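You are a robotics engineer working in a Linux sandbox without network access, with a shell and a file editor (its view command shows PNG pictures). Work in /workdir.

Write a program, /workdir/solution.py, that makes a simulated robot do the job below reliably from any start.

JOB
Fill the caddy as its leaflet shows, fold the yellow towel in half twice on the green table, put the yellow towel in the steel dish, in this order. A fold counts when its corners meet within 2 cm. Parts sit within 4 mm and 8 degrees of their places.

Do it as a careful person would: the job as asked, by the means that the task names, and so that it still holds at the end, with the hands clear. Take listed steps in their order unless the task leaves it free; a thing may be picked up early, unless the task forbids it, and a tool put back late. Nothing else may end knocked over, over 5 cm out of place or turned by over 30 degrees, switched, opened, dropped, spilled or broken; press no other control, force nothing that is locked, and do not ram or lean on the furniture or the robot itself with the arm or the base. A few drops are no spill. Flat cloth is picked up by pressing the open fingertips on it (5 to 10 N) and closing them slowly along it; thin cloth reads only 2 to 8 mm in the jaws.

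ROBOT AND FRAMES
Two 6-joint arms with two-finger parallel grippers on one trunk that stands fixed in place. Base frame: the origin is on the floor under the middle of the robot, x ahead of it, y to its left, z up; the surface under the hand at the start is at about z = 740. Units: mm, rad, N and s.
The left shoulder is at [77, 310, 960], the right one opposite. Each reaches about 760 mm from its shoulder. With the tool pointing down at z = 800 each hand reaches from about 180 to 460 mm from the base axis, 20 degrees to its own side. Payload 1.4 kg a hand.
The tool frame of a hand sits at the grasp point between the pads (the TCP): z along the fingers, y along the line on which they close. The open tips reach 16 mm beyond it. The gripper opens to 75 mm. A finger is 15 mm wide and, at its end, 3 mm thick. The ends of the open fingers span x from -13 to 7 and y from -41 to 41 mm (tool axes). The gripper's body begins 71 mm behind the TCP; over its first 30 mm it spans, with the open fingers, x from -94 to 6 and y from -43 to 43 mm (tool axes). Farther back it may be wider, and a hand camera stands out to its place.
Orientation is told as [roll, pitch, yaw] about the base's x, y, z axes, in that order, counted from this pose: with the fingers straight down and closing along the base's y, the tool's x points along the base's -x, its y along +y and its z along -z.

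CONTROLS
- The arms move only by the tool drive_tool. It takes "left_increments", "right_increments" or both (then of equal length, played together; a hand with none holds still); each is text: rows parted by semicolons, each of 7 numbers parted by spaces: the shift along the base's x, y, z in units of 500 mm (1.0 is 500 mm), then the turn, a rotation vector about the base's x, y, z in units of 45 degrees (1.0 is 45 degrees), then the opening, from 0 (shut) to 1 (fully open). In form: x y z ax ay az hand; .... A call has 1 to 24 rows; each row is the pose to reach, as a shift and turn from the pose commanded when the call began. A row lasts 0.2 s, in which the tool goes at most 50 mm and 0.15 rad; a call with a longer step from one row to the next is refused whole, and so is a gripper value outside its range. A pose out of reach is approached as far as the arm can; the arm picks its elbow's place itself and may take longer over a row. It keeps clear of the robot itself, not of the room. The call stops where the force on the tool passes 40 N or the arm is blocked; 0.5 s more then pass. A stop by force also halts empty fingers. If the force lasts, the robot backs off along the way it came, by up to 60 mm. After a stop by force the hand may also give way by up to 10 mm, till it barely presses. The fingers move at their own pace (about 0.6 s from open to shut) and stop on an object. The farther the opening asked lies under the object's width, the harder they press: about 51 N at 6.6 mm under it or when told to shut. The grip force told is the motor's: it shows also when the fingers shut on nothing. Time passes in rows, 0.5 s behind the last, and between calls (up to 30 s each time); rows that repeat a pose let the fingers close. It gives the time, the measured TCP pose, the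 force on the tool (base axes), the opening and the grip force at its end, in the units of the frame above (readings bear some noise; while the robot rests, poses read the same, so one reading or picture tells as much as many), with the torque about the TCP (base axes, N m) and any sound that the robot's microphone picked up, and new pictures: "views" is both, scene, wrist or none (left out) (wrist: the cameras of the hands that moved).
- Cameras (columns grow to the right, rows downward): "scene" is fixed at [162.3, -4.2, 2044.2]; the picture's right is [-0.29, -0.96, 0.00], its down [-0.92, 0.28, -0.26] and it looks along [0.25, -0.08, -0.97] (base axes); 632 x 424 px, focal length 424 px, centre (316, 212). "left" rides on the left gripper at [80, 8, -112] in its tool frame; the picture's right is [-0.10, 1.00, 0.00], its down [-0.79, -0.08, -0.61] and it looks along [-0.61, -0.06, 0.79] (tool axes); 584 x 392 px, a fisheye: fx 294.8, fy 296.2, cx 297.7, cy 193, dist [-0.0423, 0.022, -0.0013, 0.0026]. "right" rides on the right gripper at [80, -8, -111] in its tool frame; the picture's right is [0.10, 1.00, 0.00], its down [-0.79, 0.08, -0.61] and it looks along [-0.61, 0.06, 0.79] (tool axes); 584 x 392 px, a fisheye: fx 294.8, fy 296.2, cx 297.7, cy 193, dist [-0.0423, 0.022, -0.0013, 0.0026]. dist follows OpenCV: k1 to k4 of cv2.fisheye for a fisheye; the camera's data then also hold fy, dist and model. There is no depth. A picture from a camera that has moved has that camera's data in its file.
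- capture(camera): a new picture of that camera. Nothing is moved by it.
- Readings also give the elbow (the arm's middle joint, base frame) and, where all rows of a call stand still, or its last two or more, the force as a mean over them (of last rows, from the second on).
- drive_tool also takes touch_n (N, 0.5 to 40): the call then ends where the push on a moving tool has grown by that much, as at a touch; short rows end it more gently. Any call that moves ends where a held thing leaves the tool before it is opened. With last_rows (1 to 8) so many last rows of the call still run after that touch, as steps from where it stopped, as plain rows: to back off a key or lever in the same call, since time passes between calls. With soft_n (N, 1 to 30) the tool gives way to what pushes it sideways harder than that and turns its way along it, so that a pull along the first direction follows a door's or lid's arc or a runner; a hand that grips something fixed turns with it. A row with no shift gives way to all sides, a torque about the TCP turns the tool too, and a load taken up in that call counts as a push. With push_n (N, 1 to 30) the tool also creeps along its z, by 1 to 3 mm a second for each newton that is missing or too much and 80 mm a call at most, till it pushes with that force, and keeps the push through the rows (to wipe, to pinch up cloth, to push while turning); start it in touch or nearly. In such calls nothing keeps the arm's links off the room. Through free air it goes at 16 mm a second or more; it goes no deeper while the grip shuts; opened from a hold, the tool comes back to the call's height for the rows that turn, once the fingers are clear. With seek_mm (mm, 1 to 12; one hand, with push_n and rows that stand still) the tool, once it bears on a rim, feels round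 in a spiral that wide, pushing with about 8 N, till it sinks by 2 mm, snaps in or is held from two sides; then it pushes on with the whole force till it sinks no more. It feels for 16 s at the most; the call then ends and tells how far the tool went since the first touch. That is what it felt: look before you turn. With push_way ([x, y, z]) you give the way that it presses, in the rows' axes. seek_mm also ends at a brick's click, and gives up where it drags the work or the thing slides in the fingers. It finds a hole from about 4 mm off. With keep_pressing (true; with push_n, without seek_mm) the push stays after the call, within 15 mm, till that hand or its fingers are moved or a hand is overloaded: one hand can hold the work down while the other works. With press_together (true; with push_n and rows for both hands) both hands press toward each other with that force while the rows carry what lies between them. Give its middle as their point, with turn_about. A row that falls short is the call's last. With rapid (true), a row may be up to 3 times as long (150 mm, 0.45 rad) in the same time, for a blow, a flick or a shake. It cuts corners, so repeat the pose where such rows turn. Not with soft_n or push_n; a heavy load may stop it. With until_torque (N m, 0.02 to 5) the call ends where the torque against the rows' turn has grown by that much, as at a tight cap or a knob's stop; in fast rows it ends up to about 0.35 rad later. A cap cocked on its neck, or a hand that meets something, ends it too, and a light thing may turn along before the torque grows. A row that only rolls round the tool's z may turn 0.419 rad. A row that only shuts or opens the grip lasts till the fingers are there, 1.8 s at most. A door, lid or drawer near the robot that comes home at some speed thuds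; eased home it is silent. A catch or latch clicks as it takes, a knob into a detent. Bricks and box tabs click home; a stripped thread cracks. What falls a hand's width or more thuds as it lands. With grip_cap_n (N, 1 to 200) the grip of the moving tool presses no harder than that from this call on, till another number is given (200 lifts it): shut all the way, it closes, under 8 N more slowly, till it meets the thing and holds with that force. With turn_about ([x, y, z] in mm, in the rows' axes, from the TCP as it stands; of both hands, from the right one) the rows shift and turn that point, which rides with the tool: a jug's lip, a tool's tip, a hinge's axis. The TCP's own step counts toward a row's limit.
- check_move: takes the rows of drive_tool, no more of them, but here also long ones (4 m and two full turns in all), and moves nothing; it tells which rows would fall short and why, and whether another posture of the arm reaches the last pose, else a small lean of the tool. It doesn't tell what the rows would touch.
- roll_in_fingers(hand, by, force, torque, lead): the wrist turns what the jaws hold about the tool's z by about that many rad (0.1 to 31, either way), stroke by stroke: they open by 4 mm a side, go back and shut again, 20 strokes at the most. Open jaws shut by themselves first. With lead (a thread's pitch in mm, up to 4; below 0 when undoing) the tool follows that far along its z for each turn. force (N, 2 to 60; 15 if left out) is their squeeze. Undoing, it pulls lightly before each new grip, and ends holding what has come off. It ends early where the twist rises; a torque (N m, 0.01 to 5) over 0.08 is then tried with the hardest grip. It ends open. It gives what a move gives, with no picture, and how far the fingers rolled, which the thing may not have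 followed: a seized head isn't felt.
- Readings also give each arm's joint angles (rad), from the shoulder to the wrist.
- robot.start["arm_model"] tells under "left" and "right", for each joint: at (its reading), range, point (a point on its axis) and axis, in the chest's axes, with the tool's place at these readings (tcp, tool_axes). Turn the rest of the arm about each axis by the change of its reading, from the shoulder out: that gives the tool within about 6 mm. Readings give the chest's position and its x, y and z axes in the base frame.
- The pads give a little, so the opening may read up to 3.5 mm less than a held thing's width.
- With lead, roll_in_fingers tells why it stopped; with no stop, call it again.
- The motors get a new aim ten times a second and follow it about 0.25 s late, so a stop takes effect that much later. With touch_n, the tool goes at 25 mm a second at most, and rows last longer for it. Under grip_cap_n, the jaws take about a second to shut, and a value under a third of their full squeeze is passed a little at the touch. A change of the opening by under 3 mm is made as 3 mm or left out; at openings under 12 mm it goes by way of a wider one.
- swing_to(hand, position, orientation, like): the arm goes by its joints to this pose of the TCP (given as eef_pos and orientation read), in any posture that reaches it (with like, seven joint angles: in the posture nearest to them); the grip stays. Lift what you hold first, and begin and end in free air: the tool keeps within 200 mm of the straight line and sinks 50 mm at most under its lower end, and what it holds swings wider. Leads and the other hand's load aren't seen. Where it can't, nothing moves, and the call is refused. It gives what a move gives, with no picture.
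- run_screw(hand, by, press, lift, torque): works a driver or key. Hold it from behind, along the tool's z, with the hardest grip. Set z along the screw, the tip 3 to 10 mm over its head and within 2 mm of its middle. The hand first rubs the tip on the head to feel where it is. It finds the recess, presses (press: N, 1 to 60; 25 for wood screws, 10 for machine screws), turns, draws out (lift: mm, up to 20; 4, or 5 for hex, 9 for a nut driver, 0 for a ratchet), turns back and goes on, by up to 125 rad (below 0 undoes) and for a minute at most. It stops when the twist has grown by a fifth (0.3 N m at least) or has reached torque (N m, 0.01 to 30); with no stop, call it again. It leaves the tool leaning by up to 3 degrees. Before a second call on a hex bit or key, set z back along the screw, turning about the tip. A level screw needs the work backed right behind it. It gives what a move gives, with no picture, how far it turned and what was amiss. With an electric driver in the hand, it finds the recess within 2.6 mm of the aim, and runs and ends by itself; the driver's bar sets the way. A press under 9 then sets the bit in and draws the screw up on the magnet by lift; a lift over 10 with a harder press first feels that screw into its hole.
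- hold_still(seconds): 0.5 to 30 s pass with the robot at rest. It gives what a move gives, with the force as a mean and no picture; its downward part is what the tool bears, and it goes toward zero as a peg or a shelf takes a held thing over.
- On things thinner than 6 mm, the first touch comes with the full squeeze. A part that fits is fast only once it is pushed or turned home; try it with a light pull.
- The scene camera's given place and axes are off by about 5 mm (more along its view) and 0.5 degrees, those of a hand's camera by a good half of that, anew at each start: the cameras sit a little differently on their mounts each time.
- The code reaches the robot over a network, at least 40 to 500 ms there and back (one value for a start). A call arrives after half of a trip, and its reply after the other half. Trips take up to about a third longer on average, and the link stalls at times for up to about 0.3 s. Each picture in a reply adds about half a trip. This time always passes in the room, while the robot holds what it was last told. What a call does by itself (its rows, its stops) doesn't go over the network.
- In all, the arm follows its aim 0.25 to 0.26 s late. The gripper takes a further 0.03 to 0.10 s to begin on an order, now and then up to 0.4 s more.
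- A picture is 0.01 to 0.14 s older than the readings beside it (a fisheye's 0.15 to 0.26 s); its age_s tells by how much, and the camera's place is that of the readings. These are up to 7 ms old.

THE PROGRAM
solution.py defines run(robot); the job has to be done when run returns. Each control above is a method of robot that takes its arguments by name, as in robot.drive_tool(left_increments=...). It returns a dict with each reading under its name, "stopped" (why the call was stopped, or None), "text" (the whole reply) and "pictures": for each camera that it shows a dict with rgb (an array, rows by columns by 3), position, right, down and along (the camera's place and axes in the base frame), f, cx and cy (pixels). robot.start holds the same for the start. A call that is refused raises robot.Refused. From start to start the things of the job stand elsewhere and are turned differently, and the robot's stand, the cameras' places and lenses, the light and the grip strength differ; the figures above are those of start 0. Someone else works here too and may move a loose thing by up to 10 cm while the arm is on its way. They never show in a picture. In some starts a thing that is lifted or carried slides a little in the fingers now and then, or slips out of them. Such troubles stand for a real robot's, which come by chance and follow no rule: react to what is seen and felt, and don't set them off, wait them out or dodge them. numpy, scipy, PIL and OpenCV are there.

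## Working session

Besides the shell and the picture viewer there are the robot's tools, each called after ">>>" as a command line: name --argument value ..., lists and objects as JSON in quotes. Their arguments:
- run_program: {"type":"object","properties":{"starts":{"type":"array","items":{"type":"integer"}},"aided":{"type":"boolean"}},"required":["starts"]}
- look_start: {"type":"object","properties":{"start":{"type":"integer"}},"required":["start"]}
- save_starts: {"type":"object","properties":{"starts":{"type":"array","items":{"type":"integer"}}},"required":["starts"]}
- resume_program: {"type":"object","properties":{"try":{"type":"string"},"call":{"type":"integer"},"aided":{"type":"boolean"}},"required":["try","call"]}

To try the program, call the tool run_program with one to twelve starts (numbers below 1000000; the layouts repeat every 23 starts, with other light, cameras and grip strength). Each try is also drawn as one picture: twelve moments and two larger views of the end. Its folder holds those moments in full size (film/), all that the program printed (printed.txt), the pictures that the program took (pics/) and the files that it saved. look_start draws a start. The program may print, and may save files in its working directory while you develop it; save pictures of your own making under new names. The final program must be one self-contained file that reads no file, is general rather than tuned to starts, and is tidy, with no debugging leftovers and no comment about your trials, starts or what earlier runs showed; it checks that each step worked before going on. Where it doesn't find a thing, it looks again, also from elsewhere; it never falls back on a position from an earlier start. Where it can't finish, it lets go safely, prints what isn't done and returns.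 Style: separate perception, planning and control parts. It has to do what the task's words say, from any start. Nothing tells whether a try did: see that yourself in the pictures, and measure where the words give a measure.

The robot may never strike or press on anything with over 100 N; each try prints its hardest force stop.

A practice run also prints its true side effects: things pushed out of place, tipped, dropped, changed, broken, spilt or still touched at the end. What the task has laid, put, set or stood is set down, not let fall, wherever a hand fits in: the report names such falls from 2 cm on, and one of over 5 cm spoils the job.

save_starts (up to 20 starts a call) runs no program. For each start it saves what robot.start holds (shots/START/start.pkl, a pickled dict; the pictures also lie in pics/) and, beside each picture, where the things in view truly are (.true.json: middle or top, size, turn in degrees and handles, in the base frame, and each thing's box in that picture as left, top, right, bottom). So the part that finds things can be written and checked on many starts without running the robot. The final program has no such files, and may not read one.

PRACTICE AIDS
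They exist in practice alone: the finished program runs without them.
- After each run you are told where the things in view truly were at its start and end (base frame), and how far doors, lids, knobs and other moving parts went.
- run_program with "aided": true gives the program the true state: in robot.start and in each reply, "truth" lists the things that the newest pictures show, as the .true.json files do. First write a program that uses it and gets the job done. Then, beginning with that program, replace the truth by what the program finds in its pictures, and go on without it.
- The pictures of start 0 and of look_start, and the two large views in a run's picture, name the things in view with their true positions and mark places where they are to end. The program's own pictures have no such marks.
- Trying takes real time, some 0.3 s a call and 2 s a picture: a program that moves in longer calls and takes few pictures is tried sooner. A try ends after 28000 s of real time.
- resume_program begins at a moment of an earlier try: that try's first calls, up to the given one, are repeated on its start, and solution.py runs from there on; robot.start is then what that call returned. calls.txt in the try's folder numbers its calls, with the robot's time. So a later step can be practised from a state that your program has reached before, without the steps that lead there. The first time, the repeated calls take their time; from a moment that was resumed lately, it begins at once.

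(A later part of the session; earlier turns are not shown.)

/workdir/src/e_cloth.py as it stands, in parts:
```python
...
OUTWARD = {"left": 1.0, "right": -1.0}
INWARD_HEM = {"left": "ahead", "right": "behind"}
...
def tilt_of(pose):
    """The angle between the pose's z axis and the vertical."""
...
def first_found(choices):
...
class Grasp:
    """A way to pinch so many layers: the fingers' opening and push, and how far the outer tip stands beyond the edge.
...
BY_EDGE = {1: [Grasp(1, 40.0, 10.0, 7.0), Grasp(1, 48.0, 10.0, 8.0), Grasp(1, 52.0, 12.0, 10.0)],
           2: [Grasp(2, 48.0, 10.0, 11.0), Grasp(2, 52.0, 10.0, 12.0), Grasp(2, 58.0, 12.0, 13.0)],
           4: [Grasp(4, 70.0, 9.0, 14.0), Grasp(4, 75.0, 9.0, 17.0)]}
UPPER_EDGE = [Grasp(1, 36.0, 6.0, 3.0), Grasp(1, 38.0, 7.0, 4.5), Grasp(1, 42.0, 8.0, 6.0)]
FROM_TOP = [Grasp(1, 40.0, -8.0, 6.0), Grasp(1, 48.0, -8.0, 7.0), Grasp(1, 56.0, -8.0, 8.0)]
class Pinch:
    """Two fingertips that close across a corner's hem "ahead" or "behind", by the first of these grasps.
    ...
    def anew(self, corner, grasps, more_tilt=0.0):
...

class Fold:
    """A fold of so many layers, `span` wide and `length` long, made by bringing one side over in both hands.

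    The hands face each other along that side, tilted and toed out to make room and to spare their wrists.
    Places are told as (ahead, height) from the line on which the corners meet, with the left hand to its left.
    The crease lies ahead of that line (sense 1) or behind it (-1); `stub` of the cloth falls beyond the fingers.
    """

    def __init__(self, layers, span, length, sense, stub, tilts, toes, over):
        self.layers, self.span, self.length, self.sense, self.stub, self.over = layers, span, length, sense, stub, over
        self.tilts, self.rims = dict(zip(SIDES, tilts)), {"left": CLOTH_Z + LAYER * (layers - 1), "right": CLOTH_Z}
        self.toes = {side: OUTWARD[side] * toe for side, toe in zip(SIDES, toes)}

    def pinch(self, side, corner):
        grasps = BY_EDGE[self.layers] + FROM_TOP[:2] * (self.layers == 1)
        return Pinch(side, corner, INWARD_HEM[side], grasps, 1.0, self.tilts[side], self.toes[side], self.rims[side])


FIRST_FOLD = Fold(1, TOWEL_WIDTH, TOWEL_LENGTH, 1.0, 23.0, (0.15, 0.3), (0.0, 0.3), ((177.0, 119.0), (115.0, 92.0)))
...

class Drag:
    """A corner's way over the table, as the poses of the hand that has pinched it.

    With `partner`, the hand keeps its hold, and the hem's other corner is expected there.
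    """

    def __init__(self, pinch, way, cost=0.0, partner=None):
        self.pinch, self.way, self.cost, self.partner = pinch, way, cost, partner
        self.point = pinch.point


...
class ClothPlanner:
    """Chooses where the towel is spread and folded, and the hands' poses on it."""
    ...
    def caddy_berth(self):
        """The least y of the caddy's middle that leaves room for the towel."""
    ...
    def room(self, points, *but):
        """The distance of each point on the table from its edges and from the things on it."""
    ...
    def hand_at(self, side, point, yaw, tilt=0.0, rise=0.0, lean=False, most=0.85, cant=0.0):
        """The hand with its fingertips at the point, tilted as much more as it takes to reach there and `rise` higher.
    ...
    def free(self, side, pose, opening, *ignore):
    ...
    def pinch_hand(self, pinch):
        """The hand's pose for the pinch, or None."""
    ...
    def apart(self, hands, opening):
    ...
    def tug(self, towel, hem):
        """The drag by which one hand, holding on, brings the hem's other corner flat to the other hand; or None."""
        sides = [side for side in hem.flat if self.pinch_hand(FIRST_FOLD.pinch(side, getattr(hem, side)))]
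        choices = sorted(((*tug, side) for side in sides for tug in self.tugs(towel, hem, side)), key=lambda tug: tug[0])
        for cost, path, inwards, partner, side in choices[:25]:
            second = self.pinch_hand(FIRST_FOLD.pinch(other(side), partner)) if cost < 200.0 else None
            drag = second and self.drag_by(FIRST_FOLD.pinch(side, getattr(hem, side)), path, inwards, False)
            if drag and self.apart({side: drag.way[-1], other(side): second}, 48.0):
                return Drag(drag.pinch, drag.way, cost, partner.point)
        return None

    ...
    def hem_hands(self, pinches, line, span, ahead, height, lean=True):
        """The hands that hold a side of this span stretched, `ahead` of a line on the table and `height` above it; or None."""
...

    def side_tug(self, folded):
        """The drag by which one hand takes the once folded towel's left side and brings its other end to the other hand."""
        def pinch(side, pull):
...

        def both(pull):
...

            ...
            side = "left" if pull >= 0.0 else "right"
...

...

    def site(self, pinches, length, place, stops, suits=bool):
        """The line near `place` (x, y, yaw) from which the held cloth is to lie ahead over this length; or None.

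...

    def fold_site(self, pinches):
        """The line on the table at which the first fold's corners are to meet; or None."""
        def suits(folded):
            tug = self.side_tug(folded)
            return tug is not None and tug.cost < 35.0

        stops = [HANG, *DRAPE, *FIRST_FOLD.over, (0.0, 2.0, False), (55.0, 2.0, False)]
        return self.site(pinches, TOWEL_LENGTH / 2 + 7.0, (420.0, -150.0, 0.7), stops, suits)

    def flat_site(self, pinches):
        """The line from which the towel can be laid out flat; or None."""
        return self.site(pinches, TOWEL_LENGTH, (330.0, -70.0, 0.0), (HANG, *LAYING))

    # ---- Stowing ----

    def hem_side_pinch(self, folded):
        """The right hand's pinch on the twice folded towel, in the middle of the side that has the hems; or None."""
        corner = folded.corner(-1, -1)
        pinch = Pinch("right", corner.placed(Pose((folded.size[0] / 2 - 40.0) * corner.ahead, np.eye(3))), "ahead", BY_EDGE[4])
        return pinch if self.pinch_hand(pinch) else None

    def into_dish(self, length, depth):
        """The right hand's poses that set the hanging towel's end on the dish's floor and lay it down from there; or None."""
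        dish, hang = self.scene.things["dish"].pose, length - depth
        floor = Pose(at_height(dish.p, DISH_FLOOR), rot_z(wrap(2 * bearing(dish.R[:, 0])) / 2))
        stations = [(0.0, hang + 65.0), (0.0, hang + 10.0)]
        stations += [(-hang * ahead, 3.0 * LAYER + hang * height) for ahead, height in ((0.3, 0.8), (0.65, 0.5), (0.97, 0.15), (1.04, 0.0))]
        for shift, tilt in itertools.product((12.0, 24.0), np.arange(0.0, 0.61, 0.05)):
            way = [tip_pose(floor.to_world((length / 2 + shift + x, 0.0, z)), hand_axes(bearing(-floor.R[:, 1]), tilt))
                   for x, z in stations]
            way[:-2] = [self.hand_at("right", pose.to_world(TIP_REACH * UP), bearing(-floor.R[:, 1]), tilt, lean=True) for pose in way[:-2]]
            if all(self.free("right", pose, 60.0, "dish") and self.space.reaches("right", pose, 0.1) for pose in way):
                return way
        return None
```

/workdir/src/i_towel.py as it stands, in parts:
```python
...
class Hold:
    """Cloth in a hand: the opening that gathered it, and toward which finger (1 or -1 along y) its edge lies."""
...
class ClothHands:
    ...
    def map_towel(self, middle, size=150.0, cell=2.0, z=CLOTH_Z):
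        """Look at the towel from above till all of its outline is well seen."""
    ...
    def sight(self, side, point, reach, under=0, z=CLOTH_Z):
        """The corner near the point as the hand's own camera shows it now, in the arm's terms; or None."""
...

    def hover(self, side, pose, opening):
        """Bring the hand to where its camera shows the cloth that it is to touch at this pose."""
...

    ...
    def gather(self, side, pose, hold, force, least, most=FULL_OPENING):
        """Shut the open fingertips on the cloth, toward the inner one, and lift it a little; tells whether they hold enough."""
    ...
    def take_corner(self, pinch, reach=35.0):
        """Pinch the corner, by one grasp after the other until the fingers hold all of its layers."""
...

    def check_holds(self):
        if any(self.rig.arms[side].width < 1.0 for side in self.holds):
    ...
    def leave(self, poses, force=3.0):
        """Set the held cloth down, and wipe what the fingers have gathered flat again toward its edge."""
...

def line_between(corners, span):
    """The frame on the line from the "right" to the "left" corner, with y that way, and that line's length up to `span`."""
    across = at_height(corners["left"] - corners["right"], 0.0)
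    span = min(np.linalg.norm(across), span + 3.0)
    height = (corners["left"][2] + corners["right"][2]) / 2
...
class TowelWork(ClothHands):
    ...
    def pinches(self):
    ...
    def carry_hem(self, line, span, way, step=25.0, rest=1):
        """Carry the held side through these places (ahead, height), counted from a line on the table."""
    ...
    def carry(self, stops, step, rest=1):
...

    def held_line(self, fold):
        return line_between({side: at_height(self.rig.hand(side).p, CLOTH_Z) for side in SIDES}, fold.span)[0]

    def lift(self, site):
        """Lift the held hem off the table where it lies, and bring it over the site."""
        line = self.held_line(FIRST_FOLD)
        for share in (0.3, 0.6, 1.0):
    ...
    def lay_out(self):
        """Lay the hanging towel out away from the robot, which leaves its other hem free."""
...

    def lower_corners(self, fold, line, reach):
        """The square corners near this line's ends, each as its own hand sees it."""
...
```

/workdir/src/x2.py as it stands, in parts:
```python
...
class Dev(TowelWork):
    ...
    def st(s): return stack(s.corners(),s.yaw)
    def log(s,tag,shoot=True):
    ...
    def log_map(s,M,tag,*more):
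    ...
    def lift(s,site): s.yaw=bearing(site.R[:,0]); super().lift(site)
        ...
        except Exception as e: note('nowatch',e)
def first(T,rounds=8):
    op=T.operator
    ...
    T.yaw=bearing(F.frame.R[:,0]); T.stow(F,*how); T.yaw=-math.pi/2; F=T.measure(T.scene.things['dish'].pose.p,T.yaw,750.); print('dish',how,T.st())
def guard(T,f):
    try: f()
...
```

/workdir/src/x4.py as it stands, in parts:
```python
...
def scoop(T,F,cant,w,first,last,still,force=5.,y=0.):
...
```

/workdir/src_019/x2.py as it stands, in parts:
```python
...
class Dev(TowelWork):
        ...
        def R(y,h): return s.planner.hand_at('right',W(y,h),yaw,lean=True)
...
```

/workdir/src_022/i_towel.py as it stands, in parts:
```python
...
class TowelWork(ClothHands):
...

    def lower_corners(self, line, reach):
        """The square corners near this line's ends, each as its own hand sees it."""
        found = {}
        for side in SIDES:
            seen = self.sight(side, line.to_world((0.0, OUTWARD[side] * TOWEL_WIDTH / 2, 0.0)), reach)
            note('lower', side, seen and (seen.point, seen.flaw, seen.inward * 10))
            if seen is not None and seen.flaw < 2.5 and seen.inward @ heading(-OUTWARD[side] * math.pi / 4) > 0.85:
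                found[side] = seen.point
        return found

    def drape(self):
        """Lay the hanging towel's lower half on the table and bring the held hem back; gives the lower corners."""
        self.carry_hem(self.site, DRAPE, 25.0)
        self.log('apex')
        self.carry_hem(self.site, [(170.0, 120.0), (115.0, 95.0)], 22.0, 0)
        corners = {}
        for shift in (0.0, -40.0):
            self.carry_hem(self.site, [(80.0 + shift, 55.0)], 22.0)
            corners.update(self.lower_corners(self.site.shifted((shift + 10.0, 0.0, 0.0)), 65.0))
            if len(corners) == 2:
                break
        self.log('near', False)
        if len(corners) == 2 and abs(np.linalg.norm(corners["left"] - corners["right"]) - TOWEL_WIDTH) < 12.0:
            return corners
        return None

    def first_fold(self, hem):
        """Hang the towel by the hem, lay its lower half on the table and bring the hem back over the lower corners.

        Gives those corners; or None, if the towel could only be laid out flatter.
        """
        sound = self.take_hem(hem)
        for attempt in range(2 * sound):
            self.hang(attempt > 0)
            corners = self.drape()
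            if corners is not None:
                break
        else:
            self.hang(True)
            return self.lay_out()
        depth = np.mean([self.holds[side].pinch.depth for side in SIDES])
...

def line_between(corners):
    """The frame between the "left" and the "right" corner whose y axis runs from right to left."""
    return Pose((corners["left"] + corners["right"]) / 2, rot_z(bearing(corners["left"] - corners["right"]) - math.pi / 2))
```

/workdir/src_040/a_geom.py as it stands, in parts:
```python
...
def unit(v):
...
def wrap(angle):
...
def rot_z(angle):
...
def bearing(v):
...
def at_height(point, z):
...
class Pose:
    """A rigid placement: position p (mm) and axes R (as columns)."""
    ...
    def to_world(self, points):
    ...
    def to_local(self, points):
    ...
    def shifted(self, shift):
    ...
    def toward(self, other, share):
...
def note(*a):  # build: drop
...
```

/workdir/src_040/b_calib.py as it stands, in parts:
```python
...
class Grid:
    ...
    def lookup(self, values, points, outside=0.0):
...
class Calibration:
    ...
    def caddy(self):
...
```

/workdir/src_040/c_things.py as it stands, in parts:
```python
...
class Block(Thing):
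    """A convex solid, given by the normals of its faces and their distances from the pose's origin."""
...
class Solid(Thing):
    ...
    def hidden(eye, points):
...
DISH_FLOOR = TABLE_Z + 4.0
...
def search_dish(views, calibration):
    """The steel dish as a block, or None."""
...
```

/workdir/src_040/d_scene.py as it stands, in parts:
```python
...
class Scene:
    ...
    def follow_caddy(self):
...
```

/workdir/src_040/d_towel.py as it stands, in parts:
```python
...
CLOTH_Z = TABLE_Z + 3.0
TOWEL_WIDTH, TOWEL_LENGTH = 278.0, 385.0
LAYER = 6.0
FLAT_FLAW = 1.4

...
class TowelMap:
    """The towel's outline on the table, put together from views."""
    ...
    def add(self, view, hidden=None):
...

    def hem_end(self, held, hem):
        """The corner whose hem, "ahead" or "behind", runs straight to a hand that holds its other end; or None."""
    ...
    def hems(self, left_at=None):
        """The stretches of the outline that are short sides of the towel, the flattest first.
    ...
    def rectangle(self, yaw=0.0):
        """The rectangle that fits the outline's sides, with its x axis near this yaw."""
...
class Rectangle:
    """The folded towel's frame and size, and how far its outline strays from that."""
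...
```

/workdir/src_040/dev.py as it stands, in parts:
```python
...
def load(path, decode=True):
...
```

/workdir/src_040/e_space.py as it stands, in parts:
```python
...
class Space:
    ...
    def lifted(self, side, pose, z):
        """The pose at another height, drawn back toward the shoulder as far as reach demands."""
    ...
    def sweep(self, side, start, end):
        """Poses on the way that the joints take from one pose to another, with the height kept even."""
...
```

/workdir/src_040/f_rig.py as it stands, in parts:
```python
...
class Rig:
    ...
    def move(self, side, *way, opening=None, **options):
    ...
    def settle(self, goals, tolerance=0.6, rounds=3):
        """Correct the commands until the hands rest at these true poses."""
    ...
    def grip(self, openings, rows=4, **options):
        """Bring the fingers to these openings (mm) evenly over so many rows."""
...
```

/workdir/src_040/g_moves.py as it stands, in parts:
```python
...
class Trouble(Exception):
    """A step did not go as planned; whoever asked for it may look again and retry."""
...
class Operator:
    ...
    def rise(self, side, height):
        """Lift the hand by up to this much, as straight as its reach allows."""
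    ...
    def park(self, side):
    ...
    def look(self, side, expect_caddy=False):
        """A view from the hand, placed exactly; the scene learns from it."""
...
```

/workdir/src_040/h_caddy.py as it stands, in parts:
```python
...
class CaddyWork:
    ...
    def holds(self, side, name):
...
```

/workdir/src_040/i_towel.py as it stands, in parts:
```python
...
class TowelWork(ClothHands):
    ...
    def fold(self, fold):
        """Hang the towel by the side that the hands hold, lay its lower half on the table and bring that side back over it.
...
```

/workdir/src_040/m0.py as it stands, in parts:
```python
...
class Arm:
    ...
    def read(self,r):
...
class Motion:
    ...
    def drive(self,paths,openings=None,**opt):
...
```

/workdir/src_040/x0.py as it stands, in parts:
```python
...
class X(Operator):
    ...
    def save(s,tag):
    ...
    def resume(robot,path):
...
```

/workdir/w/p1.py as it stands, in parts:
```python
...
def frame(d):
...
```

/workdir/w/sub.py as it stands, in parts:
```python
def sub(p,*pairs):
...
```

```bash
cd /workdir; cp -r src src_058
python - <<'EOF'
import re
p='/workdir/src/e_cloth.py'; s=open(p).read()
a=s.index('class Fold:'); b=s.index('class Drag:')
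s=s[:a]+'''def hem_pinch(side, corner):
    """One of the two pinches that hold a hem: the hands face each other, tilted and toed out to make room."""
    tilt, toe = (0.15, 0.0) if side == "left" else (0.3, -0.3)
    return Pinch(side, corner, INWARD_HEM[side], BY_EDGE[1] + FROM_TOP[:2], 1.0, tilt, toe)


class Scoop:
    """A leaning hand that shuts on an edge of the cloth, from below and above. The frame's x runs inward from the edge."""

    OPENING, CANT = 52.0, 0.6
    START = np.array([OPENING / 2 * math.cos(CANT), 0.0, 3.0 + (OPENING / 2 + 2.5) * math.sin(CANT)])
    END = np.array([OPENING * math.cos(CANT) - 4.0, 0.0, 8.0])

    def __init__(self, side, edge, pose):
        self.side, self.edge, self.pose, self.slide = side, edge, pose, edge.R @ (self.END - self.START)


# The held hem's way, as (ahead, height) from the line on which the corners are to meet: the towel hangs free,
# its lower half is draped on the table, and the hem comes back over it or else goes on until all lies flat.
HANG, DRAPE, OVER = (-30.0, 400.0), ((15.0, 365.0), (112.0, 273.0), (243.0, 135.0)), ((177.0, 119.0), (115.0, 92.0))
LAYING = (*DRAPE, (TOWEL_LENGTH - 25.0, 40.0), (TOWEL_LENGTH + 5.0, 8.0))
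# So much of the cloth falls beyond the fingers that let go of a hem.
STUB = 23.0
# In the second fold the inner layer gains on the outer one. Half of that is allowed for by laying the hem askew in the first.
SKEW = Pose((0.0, -7.0, 0.0), rot_z(14.0 / TOWEL_LENGTH))


class Page:
    """The second fold: the left side of the once folded towel is turned over onto its right side, like a page.

    The right hand has that side by the hems and the left one farther on. They lean apart to make room, and past
    the top the left one lets go. Stops are (across, height, the right hand's cant) from the corner that stays.
    """

    HOLDS = {"right": 42.0, "left": 165.0}
    RISING, FALLING = ((232.0, 75.0, 0.3), (175.0, 128.0, 0.3)), ((120.0, 120.0, 0.45), (85.0, 92.0, 0.7))
    LAYING = ((54.0, 48.0, 0.9), (34.0, 24.0, 0.9))

    def __init__(self, planner, folded):
        self.planner, self.base = planner, Pose(at_height(folded.corner(-1, -1).point, TABLE_Z), folded.frame.R)
        self.pinch = Pinch("right", folded.corner(-1, 1), "behind", BY_EDGE[2], rim=CLOTH_Z + LAYER / 2)
        edge = self.base @ Pose((self.HOLDS["left"], folded.size[1] + 5.0, 0.0), rot_z(-math.pi / 2))
        self.scoop = Scoop("left", edge, self.hand("left", edge.to_world(Scoop.START), -Scoop.CANT, Scoop.OPENING))

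    def hand(self, side, point, cant, opening=36.0):
        pose = self.planner.hand_at(side, point, bearing(self.base.R[:, 0]), cant=cant, most=0.4)
        return pose if self.planner.free(side, pose, opening) else None

    def at(self, side, across, height, cant):
        return self.hand(side, self.base.to_world((self.HOLDS[side], across, height)), cant)

    def both(self, across, height, cant):
        """The two hands at a stop, or None."""
        for more in np.arange(0.0, 0.5, 0.05):
            hands = {"right": self.at("right", across, height, cant + more / 2),
                     "left": self.at("left", across, height, -Scoop.CANT - more)}
            if None not in hands.values() and self.planner.apart(hands, 36.0 if height < 100.0 > across else 5.0):
                return hands
        return None

    def is_feasible(self):
        return bool(self.scoop.pose and self.planner.pinch_hand(self.pinch) and all(self.at("right", *stop) for stop in self.LAYING)
                    and all(self.both(*stop) for stop in self.FALLING + self.RISING))

    def result(self):
        return Rectangle(self.base @ Pose((*TWICE_FOLDED / 2, CLOTH_Z - TABLE_Z), np.eye(3)), TWICE_FOLDED)


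'''+s[b:]
s=s.replace('FIRST_FOLD.pinch(','hem_pinch(')
s=s.replace('''2: [Grasp(2, 48.0, 10.0, 11.0), Grasp(2, 52.0, 10.0, 12.0), Grasp(2, 58.0, 12.0, 13.0)],
           4: [Grasp(4, 70.0, 9.0, 14.0), Grasp(4, 75.0, 9.0, 17.0)]}''','''2: [Grasp(2, 48.0, 10.0, 11.0, 42.0), Grasp(2, 52.0, 12.0, 12.0, 42.0), Grasp(2, 58.0, 12.0, 13.0, 42.0)],
           4: [Grasp(4, 70.0, 10.0, 14.0, 70.0), Grasp(4, 75.0, 12.0, 17.0, 70.0)]}''')
a=s.index('    def side_tug('); b=s.index('    def site(')
s=s[:a]+s[b:]
a=s.index('    def fold_site(')
s=s[:a]+'''    def fold_site(self, pinches):
        """The line on the table at which the first fold's corners are to meet; or None."""
        def suits(folded, play):
            pages = [Page(self, Rectangle(folded.frame.shifted(shift), folded.size)) for shift in play]
            return all(page.is_feasible() for page in pages) and self.stowing(pages[0].result()) is not None

        stops = [HANG, *DRAPE, *OVER, (0.0, 2.0, False), (55.0, 2.0, False)]
        plays = ([(0.0, 0.0, 0.0), (30.0, 10.0, 0.0), (30.0, -10.0, 0.0), (-15.0, 0.0, 0.0)], [(0.0, 0.0, 0.0)])
        return first_found(self.site(pinches, ONCE_FOLDED[0], (320.0, -70.0, 0.0), stops, lambda folded: suits(folded, play))
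                           for play in plays)

    def flat_site(self, pinches):
        """The line from which the towel can be laid out flat; or None."""
        return self.site(pinches, TOWEL_LENGTH, (330.0, -70.0, 0.0), (HANG, *LAYING))

    # ---- Stowing ----

    def into_dish(self, grip, length, turn):
        """The right hand's poses that set the hanging towel's end on the dish's floor and lay it down from there; or None.

        The hand is turned by `grip` against the towel, which is to lie turned by `turn` in the dish.
        """
        dish, hang = self.scene.things["dish"].pose, length - 33.0
        floor = Pose(at_height(dish.p, DISH_FLOOR), rot_z(wrap(2 * bearing(dish.R[:, 0])) / 2 + turn))
        stops = [(0.0, hang + 65.0), (0.0, hang + 10.0)]
        stops += [(-hang * ahead, 3.0 * LAYER + hang * height) for ahead, height in ((0.3, 0.8), (0.65, 0.5), (0.97, 0.15), (1.04, 0.0))]
        for shift in (12.0, 24.0):
            way = [self.hand_at("right", floor.to_world((length / 2 + shift + ahead, 0.0, height)), bearing(floor.R[:, 0]) + grip,
                                lean=ahead > -0.9 * hang, most=0.6) for ahead, height in stops]
            if all(self.free("right", pose, opening, "dish") for pose, opening in zip(way, [12.0] * 5 + [FULL_OPENING])):
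                return way
        return None

    def stowing(self, folded):
        """The drag that takes the twice folded towel by the middle of its hems and lays it in the dish; or None."""
        for toe, (sense, turn) in itertools.product((0.0, 0.15, 0.3), ((1.0, 0.0), (-1.0, math.pi), (-1.0, 0.0))):
            pinch = Pinch("right", folded.corner(-1, 1), "ahead", BY_EDGE[4], sense, 0.0, sense * toe)
            way = self.pinch_hand(pinch) and self.into_dish(pinch.yaw - bearing(folded.frame.R[:, 0]), folded.size[0], turn)
            if way is not None:
                return Drag(pinch, way)
        return None
'''
open(p,'w').write(s)

p='/workdir/src/d_towel.py'; s=open(p).read()
s=s.replace('''LAYER = 6.0
''','''ONCE_FOLDED, TWICE_FOLDED = np.array([200.0, 283.0]), np.array([202.0, 150.0])
LAYER = 6.0
''')
s=s.replace('''    def hem_end(self, held, hem):''','''    def edge_near(self, frame, reach=30.0):
        """The frame, shifted along its x onto the outline; or None."""
        seen = self.outline[self.grid.lookup(ndimage.minimum_filter(self.quality, 5), self.outline) > 0.05]
        x, y, _ = frame.to_local(seen).T
        near = x[(np.abs(y) < 15.0) & (np.abs(x) < reach)]
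        return frame.shifted(np.median(near) * frame.R[:, 0]) if len(near) > 4 else None

    def hem_end(self, held, hem):''')
open(p,'w').write(s)

p='/workdir/src/i_towel.py'; s=open(p).read()
s=s.replace('''    def hover(self, side, pose, opening):''','''    def sight_edge(self, side, frame):
        """The frame, shifted onto the cloth's edge as the hand's own camera shows it now, in the arm's terms."""
        view = self.operator.look(side)
        patch = TowelMap(frame.p, 130.0, 1.0, CLOTH_Z + LAYER)
        patch.add(view, self.scene.hidden("towel"))
        edge = patch.edge_near(frame)
        note('edge', side, edge and edge.p - frame.p)
        if edge is None:
            raise Trouble("the towel's edge is not where it was")
        return view.slack @ edge

    def hover(self, side, pose, opening):''')
s=s.replace('''    def check_holds(self):''','''    def scoop(self, scoop):
        """Shut the leaning hand on the cloth's edge."""
        side, rig, shares = scoop.side, self.rig, np.linspace(0.0, 1.0, 9)[1:]
        for deeper in (0.0, 5.0):
            self.hover(side, scoop.pose, scoop.OPENING)
            pose = scoop.pose.shifted(self.sight_edge(side, scoop.edge).p - scoop.edge.p - 0.4 * deeper * UP)
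            rig.move(side, pose.shifted(8.0 * (UP - scoop.edge.R[:, 0])), pose, step=20.0)
            rig.settle({side: pose}, 1.0, 2)
            slide = scoop.slide + deeper * scoop.edge.R[:, 0]
            if not rig.drive({side: [rig.arms[side].aim.shifted(share * slide) for share in shares]},
                             {side: list(scoop.OPENING * (1.0 - shares))}):
                rig.grip({side: 0.0}, 2)
            note('scoop', side, rig.arms[side].width)
            if rig.arms[side].width > 1.0:
                self.holds[side] = Hold(scoop.OPENING, 0.0)
                return
            self.slip_off(side, -scoop.edge.R[:, 0])
        raise Trouble(f"the {side} hand does not get hold of the towel's edge")

    def slip_off(self, side, away):
        """Open the leaning hand in the air and draw it back from the cloth."""
        self.holds.pop(side, None)
        self.rig.grip({side: 36.0}, 3)
        hand = self.rig.hand(side)
        self.rig.move(side, hand.shifted(-40.0 * hand.R[:, 2]), hand.shifted(60.0 * (away - hand.R[:, 2])), step=25.0)

    def back_out(self, side, away):
        """Open the leaning hand over the cloth, keeping its lower finger up, and draw it out from under what it held."""
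        arm, hand = self.rig.arms[side], self.rig.hand(side)
        upward = np.sign(hand.R[2, 1]) * hand.R[:, 1]
        steps = ((12.0, 0.0), (18.0, 0.0), (24.0, 0.0), (30.0, 3.0), (36.0, 10.0), (40.0, 22.0), (40.0, 38.0), (40.0, 55.0))
        self.holds.pop(side)
        self.rig.drive({side: [arm.aim.shifted(max(width - 22.0, 0.0) / 2 * upward + back * (away + UP / 4)) for width, back in steps]},
                       {side: [width for width, _ in steps]})
        self.operator.rise(side, 70.0)

    def check_holds(self):''')
s=s.replace('FIRST_FOLD.pinch(','hem_pinch(')
s=s.replace('''def line_between(corners, span):
    """The frame on the line from the "right" to the "left" corner, with y that way, and that line's length up to `span`."""''','''def line_between(corners):
    """The frame on the line from the "right" to the "left" corner, with y that way, and the hem's span along it."""''')
s=s.replace("span = min(np.linalg.norm(across), span + 3.0)","span = min(np.linalg.norm(across), TOWEL_WIDTH + 3.0)")
s=s.replace('''    def held_line(self, fold):
        return line_between({side: at_height(self.rig.hand(side).p, CLOTH_Z) for side in SIDES}, fold.span)[0]

''','').replace("line = self.held_line(FIRST_FOLD)","line = line_between({side: at_height(self.rig.hand(side).p, CLOTH_Z) for side in SIDES})[0]")
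a=s.index('    def lower_corners(')
s=s[:a]+'''    def lower_corners(self, line, reach):
        """The square corners near this line's ends, each as its own hand sees it."""
        found = {}
        for side in SIDES:
            seen = self.sight(side, line.to_world((0.0, OUTWARD[side] * TOWEL_WIDTH / 2, 0.0)), reach)
            note('lower', side, seen and (seen.point, round(seen.flaw, 1), line.R.T @ seen.inward * 10))
            if seen is not None and seen.flaw < 3.0 and seen.inward @ line.R @ unit((1.0, -OUTWARD[side], 0.0)) > 0.85:
                found[side] = seen.point
        return found

    def bring_over(self, line):
        """Bring the held hem over the half that lies on the table; gives the lower corners near this line, or None."""
        self.carry_hem(line @ SKEW, TOWEL_WIDTH, OVER, 22.0, 0)
        corners = {}
        for shift in (0.0, -40.0):
            self.carry_hem(line @ SKEW, TOWEL_WIDTH, [(80.0 + shift, 55.0)], 22.0)
            corners.update(self.lower_corners(line.shifted((shift + 10.0) * line.R[:, 0]), 65.0))
            if len(corners) == 2:
                break
        self.log('near', False)
        if len(corners) == 2 and abs(np.linalg.norm(corners["left"] - corners["right"]) - TOWEL_WIDTH) < 12.0:
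            return corners
        return None

    def lay_over(self, corners):
        """Set the held hem down on the lower corners; gives those as they were last seen."""
        line, span = line_between(corners)
        self.carry_hem(line @ SKEW, span, [(STUB + 25.0, 30.0 + LAYER)], 15.0)
        corners.update(self.lower_corners(line, 15.0))
        line, span = line_between(corners)
        hands = self.hem_hands(line @ SKEW, span, STUB, 2 * LAYER - 4.0, False)
        if hands is None:
            raise Trouble("the hands cannot set the towel down")
        self.log('before', False)
        self.leave(hands, 2.0)
        self.log('left')
        return corners

    def fold_once(self):
        """Hang the towel by the hem that the hands hold, lay its lower half on the table and bring that hem back over it.

        Gives the lower corners; or None, if the towel could only be laid out flatter.
        """
        site = self.planner.fold_site(self.pinches())
        if site is None:
            raise Trouble("there is no room to fold the towel")
        note('site', site.p, bearing(site.R[:, 0]))
        self.lift(site)
        sound = all(hold.pinch.corner.flaw < 1.8 and self.rig.arms[side].width < 6.5 for side, hold in self.holds.items())
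        note('widths', [self.rig.arms[side].width for side in SIDES])
        for attempt in range(2 * sound):
            self.hang(site, attempt > 0)
            self.carry_hem(site, TOWEL_WIDTH, DRAPE)
            corners = self.bring_over(site)
            if corners is not None:
                return self.lay_over(corners)
        return self.lay_out()

    def take_top(self, folded):
        """Take the upper layer of the once folded towel by its hem."""
        self.operator.park("left")
        for side in SIDES[::-1]:
            corner = folded.corner(-1, OUTWARD[side], 1)
            self.take_corner(hem_pinch(side, corner).anew(corner, UPPER_EDGE), 50.0)

    def fold_again(self, folded):
        """Turn the left side of the once folded towel over onto its right side."""
        page, rig = Page(self.planner, folded), self.rig
        if not page.is_feasible():
            raise Trouble("the hands cannot fold the towel again where it lies")
        across = page.base.R[:, 1]
        self.operator.park("left")
        self.take_corner(page.pinch)
        self.log('held', False)
        rig.move("right", page.at("right", page.base.to_local(rig.hand("right").to_world(TIP_REACH * UP))[1], 22.0, 0.45), step=15.0)
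        self.scoop(page.scoop)
        self.log('shut', False)
        self.carry([page.both(*stop) for stop in page.RISING], 16.0)
        staying = self.sight("right", page.base.p, 35.0)
        note('staying', page.base.p, staying and (page.base.to_local(staying.point), staying.flaw))
        self.log('top', False)
        self.carry([page.both(*stop) for stop in page.FALLING], 16.0)
        self.log('near')
        self.slip_off("left", across)
        way = [page.at("right", *stop) for stop in page.LAYING]
        rig.move("right", *way, step=14.0)
        rig.settle({"right": way[-1]}, 1.5, 1)
        self.log('laid')
        self.back_out("right", -across)
        self.log('out')
        return page.result()

    def measure(self, middle, yaw, z=CLOTH_Z):
        """The folded towel as a rectangle."""
        towel = self.map_towel(middle, 100.0, 1.5, z)
        folded = towel.rectangle(yaw)
        self.log_map(towel, 'rect', folded.frame.p, bearing(folded.frame.R[:, 0]), folded.size, round(folded.stray))
        return folded

    def find_dish(self):
        dish = self.scene.things["dish"].pose
        points = dish.to_world([(x, y, 15.0) for x in (-160.0, 0.0, 160.0) for y in (-130.0, 0.0, 130.0)])
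        views = []
        for _ in range(2):
            views.append(self.operator.view("right", points, (330.0, 380.0, 430.0), [view.camera.pose.p for view in views]))
        found = search_dish(views, self.scene.calibration)
        note('dish', dish.p, found and found.pose.p)
        if found is None:
            raise Trouble("the dish is not where it was")
        self.scene.things["dish"] = found

    def take_all(self, pinch):
        """Pinch all layers of the twice folded towel by the middle of its hems."""
        for grasp in pinch.grasps:
            pinch = pinch.anew(pinch.corner, [grasp])
            pose, middle = self.planner.pinch_hand(pinch), pinch.corner.point + pinch.inset * pinch.corner.ahead
            if pose is None:
                break
            self.hover("right", pose, grasp.opening)
            pose = pose.shifted(self.sight_edge("right", Pose(middle, rot_z(bearing(pinch.corner.behind)))).p - middle)
            if self.gather("right", pose, Hold(grasp.opening, -np.sign(pose.R[:, 1] @ pinch.across)), grasp.force, grasp.least):
                return
        raise Trouble("the right hand does not get hold of all the layers")

    def stow(self, folded):
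        """Carry the twice folded towel to the dish and lay it in."""
        self.find_dish()
        drag, rig = self.planner.stowing(folded), self.rig
        if drag is None:
            raise Trouble("the right hand cannot bring the towel to the dish")
        note('stow', drag.pinch.sense, drag.pinch.toe, [round(tilt_of(pose), 2) for pose in drag.way])
        self.take_all(drag.pinch)
        self.log('pinched')
        hand = rig.hand("right")
        high = self.space.lifted("right", hand.shifted(80.0 * folded.frame.R[:, 0]), drag.way[0].p[2])
        rig.move("right", hand.toward(high, 0.5).shifted(20.0 * UP), high, step=20.0)
        self.log('lifted')
        rig.move("right", *self.space.sweep("right", high, drag.way[0]), step=25.0, rest=3)
        self.check_holds()
        self.log('over')
        rig.move("right", *drag.way[1:-1], step=14.0)
        self.log('laid')
        self.leave({"right": drag.way[-1]}, 4.0)
'''
open(p,'w').write(s)
EOF
cat > solution.py <<'EOF'
import sys; sys.path.insert(0,'/workdir/src')
from x2 import *
from x2 import Dev
def wedge(op):
    import x7
def run(robot):
    op,F,_=resume(robot,'/workdir/runs/022_start54/state_f1b.pkl'); T=Dev(op)
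EOF
grep -n "def wedge" -A8 src/x*.py; cat w/q11.py | head -40; cat w/fake.py | head -30
```

```text
src/x5.py:61:def wedge(op):
src/x5.py-62-    pose=op.scene.things['leaflet'].pose; slope=unit((LEAFLET_HEIGHT,0.,LEAFLET_HALF[0]))
src/x5.py-63-    op.scene.things['leaflet']=Block(pose,[slope,slope*(-1,1,1),(0,1,0),(0,-1,0),UP],[LEAFLET_HALF[0]*slope[0]]*2+[LEAFLET_HALF[1]]*2+[LEAFLET_HEIGHT])
import sys,pickle; sys.path.insert(0,'/workdir/src')
from x9 import *
op,n,truth,F,_=pickle.load(open('/workdir/runs/022_start54/state_f1b.pkl','rb')); wedge(op); C=ClothPlanner(op.space); S=op.space
def H(side,base,x,s,h,c,toe=0.,rise=0.): return C.hand_at(side,base.to_world((x,s,h)),toe,cant=c,rise=rise)
for x0,y0 in ((310,-196),(340,-196),(340,-235),(310,-160)):
  base=Pose((x0,y0,740),np.eye(3))
  for toe in (0,-.3,-.6):
    out=[]
    for (s,h,cr),(sl,hl,cl,w) in (((255,20,.35),(262,20,-.6,52)),((232,75,.3),(232,75,-.6,5)),((175,130,.3),(175,130,-.55,5)),((115,122,.45),(115,122,-.5,5)),((80,95,.7),(80,95,-.5,40))):
        R=H('right',base,38,s,h,cr); L=H('left',base,165,sl,hl,cl,toe)
        out.append(None if R is None or L is None else (round(S.gap(S.balls('right',R,5),S.balls('left',L,w))),round(tilt_of(R),2),round(tilt_of(L),2),round(S.clearance('left',L,w,ignore=('towel','arm')))))
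    print(x0,y0,toe,out)
"""offline smoke test of sites"""
import sys,os,glob,time; sys.path.insert(0,'/workdir/w'); sys.path.insert(0,'/workdir/src'); os.chdir('/tmp/rp')
from x2 import *
np.set_printoptions(precision=0,suppress=True,linewidth=200); seen=set()
R0=Rectangle(Pose((0,0,0),np.eye(3)),np.array([200.,278.]))
for r in sorted(glob.glob('/workdir/runs/0[12][289]*/state_caddy.pkl'),reverse=True):
    n=int(r.split('start')[1].split('/')[0])
    if n%23 in seen: continue
    seen.add(n%23); op=pickle.load(open(r,'rb'))[0]; C=ClothPlanner(op.space); y=C.caddy_berth(); cal=op.calibration
    if y>cal.caddy.p[1]: cal.state[cal.CADDY][1]=y; op.scene.follow_caddy()
    pin=lambda f:{s:f.pinch(s,R0.corner(-1,OUTWARD[s])) for s in SIDES}
    t=time.time(); S=[C.fold_site(pin(FIRST_FOLD)),C.flat_site(pin(FIRST_FOLD))]; more=''
    if S[0]:
        f=Rectangle(S[0].shifted(100*S[0].R[:,0]),np.array([200.,280.])); tug=C.side_tug(f); L=Pose(f.frame.to_world((tug.cost,120,0)),f.frame.R@rot_z(-math.pi/2))
        sw=C.swing(pin(SECOND_FOLD),L); more=[int(tug.cost)]
        if sw: E=sw[-1]; h=C.hem_hands(pin(SECOND_FOLD),E,200.,242,20); more+=[L.p[:2],E.p[:2],round(bearing(E.R[:,0]),2),[round(math.asin(h[s].R[2,1]),2) for s in SIDES],round(C.room_for(Rectangle(E.shifted(121*E.R[:,0]),np.array([278,200.]))))]
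    print(n,n%23,'caddy',cal.caddy.p[:2],'dish',op.scene.things['dish'].pose.p[:2],*[s and (*s.p[:2].astype(int).tolist(),round(bearing(s.R[:,0]),2)) for s in S],*more,'%.0fs'%(time.time()-t))
```

```bash
cd /workdir; mkdir -p old; mv src/x[3-9].py src/x10.py old/; python - <<'EOF'
p='/workdir/src/x2.py'; s=open(p).read()
a=s.index('def first(T'); b=s.index('def guard')
s=s[:a]+'''def wedge(op):
    pose=op.scene.things['leaflet'].pose; slope=unit((LEAFLET_HEIGHT,0.,LEAFLET_HALF[0]))
    op.scene.things['leaflet']=Block(pose,[slope,slope*(-1,1,1),(0,1,0),(0,-1,0),UP],[LEAFLET_HALF[0]*slope[0]]*2+[LEAFLET_HALF[1]]*2+[LEAFLET_HEIGHT])
def second(T,F):
    T.yaw=bearing(F.frame.R[:,0]); G=T.fold_again(F); F=T.measure(G.frame.p,T.yaw); print('f2',T.rig.robot.n,T.st()); note('==',T.st()); save(T.operator,'f2',F); return F
def third(T,F):
    T.film=True; T.yaw=bearing(F.frame.R[:,0]); T.stow(F); F=T.measure(T.scene.things['dish'].pose.p,T.yaw,750.); print('dish',T.st()); note('==',T.st())
'''+s[b:]
open(p,'w').write(s)
EOF
cat > w/fake.py <<'EOF'
"""offline smoke test of sites"""
import sys,os,glob,time; sys.path.insert(0,'/workdir/w'); sys.path.insert(0,'/workdir/src'); os.chdir('/tmp/rp')
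from x2 import *
np.set_printoptions(precision=0,suppress=True,linewidth=200); seen=set()
R0=Rectangle(Pose((0,0,0),np.eye(3)),np.array([200.,278.]))
for r in sorted(glob.glob('/workdir/runs/0[12][289]*/state_caddy.pkl'),reverse=True):
    n=int(r.split('start')[1].split('/')[0])
    if n%23 in seen: continue
    seen.add(n%23); op=pickle.load(open(r,'rb'))[0]; wedge(op); C=ClothPlanner(op.space); y=C.caddy_berth(); cal=op.calibration
    if y>cal.caddy.p[1]: cal.state[cal.CADDY][1]=y; op.scene.follow_caddy()
    pin={s:hem_pinch(s,R0.corner(-1,OUTWARD[s])) for s in SIDES}
    t=time.time(); S=[C.fold_site(pin),C.flat_site(pin)]; more=[]
    if S[0]:
        P=Page(C,Rectangle(S[0].shifted(100*S[0].R[:,0]),ONCE_FOLDED)); d=C.stowing(P.result()); more=[d.pinch.sense,d.pinch.toe,[round(tilt_of(p),2) for p in d.way]]
    print(n,n%23,'caddy',cal.caddy.p[:2],'dish',op.scene.things['dish'].pose.p[:2],*[s and (*s.p[:2].astype(int).tolist(),round(bearing(s.R[:,0]),2)) for s in S],*more,'%.0fs'%(time.time()-t),flush=True)
EOF
mkdir -p /tmp/rp; timeout 500 python w/fake.py
```

```text
57 11 caddy [330. 325.] dish [ 429. -437.] (320, -70, 0.0) (330, -90, -0.1) 1.0 0.0 [0.3, 0.2, 0.0, 0.0, 0.0, 0.0] 0s
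56 10 caddy [287. 270.] dish [ 392. -486.] (320, -70, 0.0) (290, -110, -0.2) 1.0 0.0 [0.3, 0.15, 0.0, 0.0, 0.0, 0.0] 1s
55 9 caddy [245. 270.] dish [ 288. -541.] (300, -70, 0.0) None 1.0 0.0 [0.15, 0.0, 0.0, 0.0, 0.0, 0.0] 1s
54 8 caddy [274. 270.] dish [ 340. -492.] (320, -70, 0.0) None 1.0 0.0 [0.2, 0.05, 0.0, 0.0, 0.0, 0.0] 2s
53 7 caddy [309. 258.] dish [ 386. -585.] (320, -70, 0.0) (290, -150, 0.1) 1.0 0.0 [0.45, 0.35, 0.15, 0.0, 0.0, 0.0] 1s
52 6 caddy [276. 270.] dish [ 348. -490.] (320, -70, 0.0) (290, -150, 0.0) 1.0 0.0 [0.2, 0.1, 0.0, 0.0, 0.0, 0.0] 2s
51 5 caddy [374. 257.] dish [ 381. -587.] (320, -70, 0.0) None 1.0 0.0 [0.4, 0.3, 0.1, 0.0, 0.0, 0.0] 0s
50 4 caddy [277. 270.] dish [ 391. -529.] (320, -70, 0.0) None 1.0 0.0 [0.35, 0.25, 0.05, 0.0, 0.0, 0.0] 1s
49 3 caddy [273. 209.] dish [ 298. -639.] (320, -90, 0.0) None 1.0 0.0 [0.35, 0.2, 0.1, 0.0, 0.0, 0.0] 0s
48 2 caddy [289. 376.] dish [ 387. -394.] (320, -70, 0.0) (310, -70, -0.1) 1.0 0.0 [0.15, 0.05, 0.0, 0.0, 0.0, 0.0] 1s
47 1 caddy [308. 257.] dish [ 382. -588.] (320, -70, 0.0) None 1.0 0.0 [0.4, 0.3, 0.15, 0.0, 0.0, 0.0] 0s
46 0 caddy [340. 270.] dish [ 450. -531.] (320, -70, 0.0) (290, -70, 0.0) 1.0 0.0 [0.55, 0.45, 0.25, 0.0, 0.0, 0.0] 0s
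45 22 caddy [292. 270.] dish [ 387. -536.] (320, -70, 0.0) (290, -90, 0.1) 1.0 0.0 [0.35, 0.2, 0.05, 0.0, 0.0, 0.0] 0s
44 21 caddy [286. 270.] dish [ 385. -536.] (320, -70, 0.0) (290, -190, 0.0) 1.0 0.0 [0.35, 0.25, 0.05, 0.0, 0.0, 0.0] 2s
43 20 caddy [273. 270.] dish [ 389. -528.] (320, -70, 0.0) None 1.0 0.0 [0.35, 0.25, 0.05, 0.0, 0.0, 0.0] 0s
41 18 caddy [354. 282.] dish [ 401. -431.] (320, -70, 0.0) (290, -90, -0.1) 1.0 0.0 [0.3, 0.15, 0.0, 0.0, 0.0, 0.0] 1s
40 17 caddy [379. 211.] dish [ 392. -638.] (320, -90, 0.0) None 1.0 0.0 [0.55, 0.5, 0.3, 0.05, 0.0, 0.0] 0s
39 16 caddy [345. 297.] dish [ 432. -443.] (320, -70, 0.0) (310, -130, -0.1) 1.0 0.0 [0.3, 0.2, 0.0, 0.0, 0.0, 0.0] 1s
36 13 caddy [291. 270.] dish [ 350. -531.] (320, -70, 0.0) None 1.0 0.0 [0.25, 0.15, 0.0, 0.0, 0.0, 0.0] 2s
35 12 caddy [308. 223.] dish [ 418. -626.] (320, -70, 0.0) (290, -190, 0.2) -1.0 -0.0 [0.25, 0.1, 0.1, 0.1, 0.3, 0.35] 1s
```

```bash
cd /workdir; cat > solution.py <<'EOF'
import sys; sys.path.insert(0,'/workdir/src')
from x2 import *
def run(robot):
    op,F,_=resume(robot,'/workdir/runs/022_start54/state_f1b.pkl'); T=Dev(op); wedge(op)
    guard(T,lambda:third(T,second(T,F)))
EOF
```

```text
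(no output)
```

>>> resume_program --try "022_start54" --call 333 --aided true

```text
start 54: the program ran to its end; ended at 717 s after 76 calls; force stops 0; side effects: none; picture: runs/059_start54/film.png
truly, at the start (base frame, mm): wooden caddy middle [250.0, 231.0, 752.0], turned -95.0 degrees; lather bowl middle [384.0, 204.0, 761.0], turned -94.0 degrees; lather brush middle [252.0, 383.0, 785.0], turned -72.0 degrees; wax stick middle [560.0, 437.0, 768.0], turned -12.0 degrees; aftershave flask middle [431.0, 91.0, 785.0], turned -108.0 degrees; talc shaker middle [447.0, 218.0, 777.0], turned -97.0 degrees; beard oil middle [537.0, 152.0, 772.0], turned -37.0 degrees; soap cake middle [513.0, 29.0, 753.0], turned 155.0 degrees; bowl lid middle [487.0, 307.0, 753.0], turned 87.0 degrees; yellow towel middle [402.0, -67.0, 758.0], its own corners [[403.0, 20.0, 743.0], [307.0, -121.0, 749.0], [417.0, -231.0, 743.0], [489.0, -41.0, 743.0]], 35% lying open; green table top [510.0, -100.0, 740.0], turned -90.0 degrees; steel dish top [345.0, -485.0, 744.0], turned -90.0 degrees; caddy leaflet middle [725.0, 228.0, 873.0], turned -95.0 degrees; steel dish middle [345.0, -485.0, 755.0], turned -90.0 degrees
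truly, at the end (base frame, mm): wooden caddy middle [280.0, 257.0, 752.0], turned -90.0 degrees; lather bowl middle [267.0, 324.0, 768.0], turned -72.0 degrees; lather brush middle [301.0, 261.0, 792.0], turned -166.0 degrees; wax stick middle [251.0, 262.0, 775.0], turned -70.0 degrees; aftershave flask middle [299.0, 214.0, 792.0], turned -115.0 degrees; talc shaker middle [265.0, 170.0, 784.0], turned -118.0 degrees; beard oil middle [247.0, 217.0, 779.0], turned -90.0 degrees; bowl lid middle [268.0, 323.0, 796.0], turned 91.0 degrees; yellow towel middle [335.0, -493.0, 757.0], its own corners [[233.0, -545.0, 767.0], [243.0, -565.0, 756.0], [240.0, -540.0, 752.0], [231.0, -535.0, 747.0]], 27% lying open; green table top [510.0, -100.0, 740.0], turned -90.0 degrees; steel dish top [345.0, -485.0, 744.0], turned -90.0 degrees; steel dish middle [345.0, -485.0, 755.0], turned -90.0 degrees
f2 370 four 3210[307,-176,743] [14,-4,5] [23,-27,14] [17,-10,25] max 35
dish four 3210[231,-535,747] [9,-5,5] [11,-31,9] [2,-10,20] max 32
```

```bash
cd /workdir; cat runs/059_start54/dbg.txt; tail -22 runs/058_start54/dbg.txt | head -0; grep -v "^pinch" runs/058_start54/dbg.txt | head -22
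```

```text
336 sight right (array([ 0.8, -2.4,  3.1]), 1.3)
342 pinch right 48.0 11.0 tilt 9.7 width 6.6
342 held pairs [327,77,760][5,-1,13] [308,-172,743][15,-5,6]  tips [352.  60. 762.]
346 edge left [ 0.  -1.1  0. ]
350 scoop left 2.6
350 shut pairs [327,72,765][6,-5,8] [308,-172,743][15,-5,6]  tips [351.  58. 758.] [474.  54. 752.]
353 staying [ 309.  -196.5  740. ] (array([-8.4, 16.8,  3.1]), 1.865692433938842)
353 top pairs [329,-5,871][6,-5,9] [308,-174,743][15,-5,6]  tips [353. -21. 865.] [473. -19. 866.]
356 near four 3201[308,-174,743] [15,-5,6] [22,76,99] [28,68,106] max 81  tips [ 353. -112.  832.] [ 474. -110.  836.]
362 laid four 3201[308,-176,743] [15,-4,6] [22,26,35] [27,16,39] max 34  tips [ 351. -162.  765.]
366 out four 3210[307,-176,743] [14,-4,5] [23,-27,14] [17,-10,25] max 35  tips
370 rect four 3210[307,-176,743] [14,-4,5] [23,-27,14] [17,-10,25] max 35 [ 403.2 -115.5  743. ] 0.05 [201.1 146.9] 7
370 == four 3210[307,-176,743] [14,-4,5] [23,-27,14] [17,-10,25] max 35
370 saved f2
377 dish [ 340.2 -491.5  755. ] [ 337.9 -487.8  755. ]
377 stow 1.0 0.0 [0.15, 0.05, 0.0, 0.0, 0.0, 0.0]
380 edge right [-0.2 -0.   0. ]
385 pinch right 70.0 14.0 tilt 20.14 width 9.9
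387 pinched four 1320[331,-192,765] [-7,38,0] [4,23,4] [20,2,33] max 45  tips [ 343. -115.  763.]
390 lifted four 3210[401,-154,971] [11,-14,10] [20,-42,12] [28,-30,40] max 47  tips [ 420. -113.  975.]
393 over four 3210[430,-521,991] [11,-12,13] [16,-40,24] [27,-20,46] max 43  tips [ 452. -488.  977.]
396 laid four 3210[273,-523,800] [13,-13,15] [11,-39,19] [32,-24,44] max 40  tips [ 294. -487.  787.]
402 pressed four 3210[252,-520,775] [15,-14,16] [5,-35,18] [34,-25,44] max 42  tips
405 opened four 3210[231,-534,747] [9,-6,5] [10,-32,8] [1,-12,20] max 33  tips
409 rect four 3210[231,-535,747] [9,-5,5] [11,-31,9] [2,-10,20] max 32 [ 337.6 -502.4  750. ] -0.05 [207.7 150.9] 6
409 == four 3210[231,-535,747] [9,-5,5] [11,-31,9] [2,-10,20] max 32
333 start pairs [317,89,743][6,-3,7] [312,-184,743][15,-5,6] OLD tips
336 sight right (array([ 0.1, -1.7,  3.2]), 1.4)
342 pinch right 48.0 11.0 tilt 9.7 width 7.4
344 held pairs [326,77,758][12,-11,38] [308,-174,743][16,-5,6]  tips [353.  59. 760.]
344 tip [ 44.  255.4  20. ]
348 edge left 0.35 16 [-0.  0.  0.]
352 width 2.6
354 shut pairs [324,71,766][18,-30,26] [309,-174,743][15,-5,6]  tips [352.  58. 758.] [474.  55. 752.]
354 both 232 0.1
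354 both 175 0.1
357 top pairs [324,-8,870][18,-25,29] [308,-175,743][16,-5,6]  tips [352. -21. 865.] [473. -20. 868.]
357 both 120 0.05
357 both 85 0.0
360 near four 3201[308,-175,743] [16,-5,6] [18,74,99] [36,38,115] max 79  tips [ 353. -113.  832.] [ 474. -110.  836.]
364 dropped four 3201[309,-176,743] [15,-4,6] [17,75,99] [34,39,114] max 79  tips [ 353. -113.  832.]
367 laid four 3201[312,-184,743] [16,-3,6] [13,32,33] [30,-7,40] max 43  tips [ 351. -162.  763.]
371 out four 3210[312,-186,743] [14,-4,5] [12,-13,13] [1,4,23] max 20  tips
375 rect four 3210[312,-186,743] [14,-4,5] [12,-13,13] [1,4,23] max 20 [ 403.2 -117.8  743. ] 0.05 [202.4 146.1] 3
375 == four 3210[312,-186,743] [14,-4,5] [12,-13,13] [1,4,23] max 20
375 saved f2
378 tap at [ 303.4 -190.3  749. ]
382 beside four 3120[312,-185,743] [11,-10,1] [14,-3,3] [2,2,25] max 15  tips
```

```bash
cd /workdir; PYTHONPATH=w python - <<'EOF'
from sub import sub
sub('i_towel.py','''        self.log('top', False)
''','''        self.log('top', False)
        if staying is not None and staying.flaw < 4.0:
            page.aim_at(staying.point)
''')
sub('e_cloth.py','''    def is_feasible(self):''','''    def aim_at(self, corner):
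        """Count from where the staying corner now is, allowing for the held one's creep into the fingers."""
        self.base = Pose(at_height(corner - self.CREEP * self.base.R[:, 0], TABLE_Z), self.base.R)

    def is_feasible(self):''','''    LAYING = ((54.0, 48.0, 0.9), (34.0, 24.0, 0.9))
''','''    LAYING = ((57.0, 48.0, 0.9), (37.0, 24.0, 0.9))
    CREEP = 6.0
''')
EOF
cat > solution.py <<'EOF'
import sys; sys.path.insert(0,'/workdir/src')
from x2 import *
def run(robot):
    op,F,_=resume(robot,'/workdir/runs/022_start54/state_f1b.pkl'); T=Dev(op); wedge(op)
    guard(T,lambda:second(T,F))
EOF
```

```text
(no output)
```

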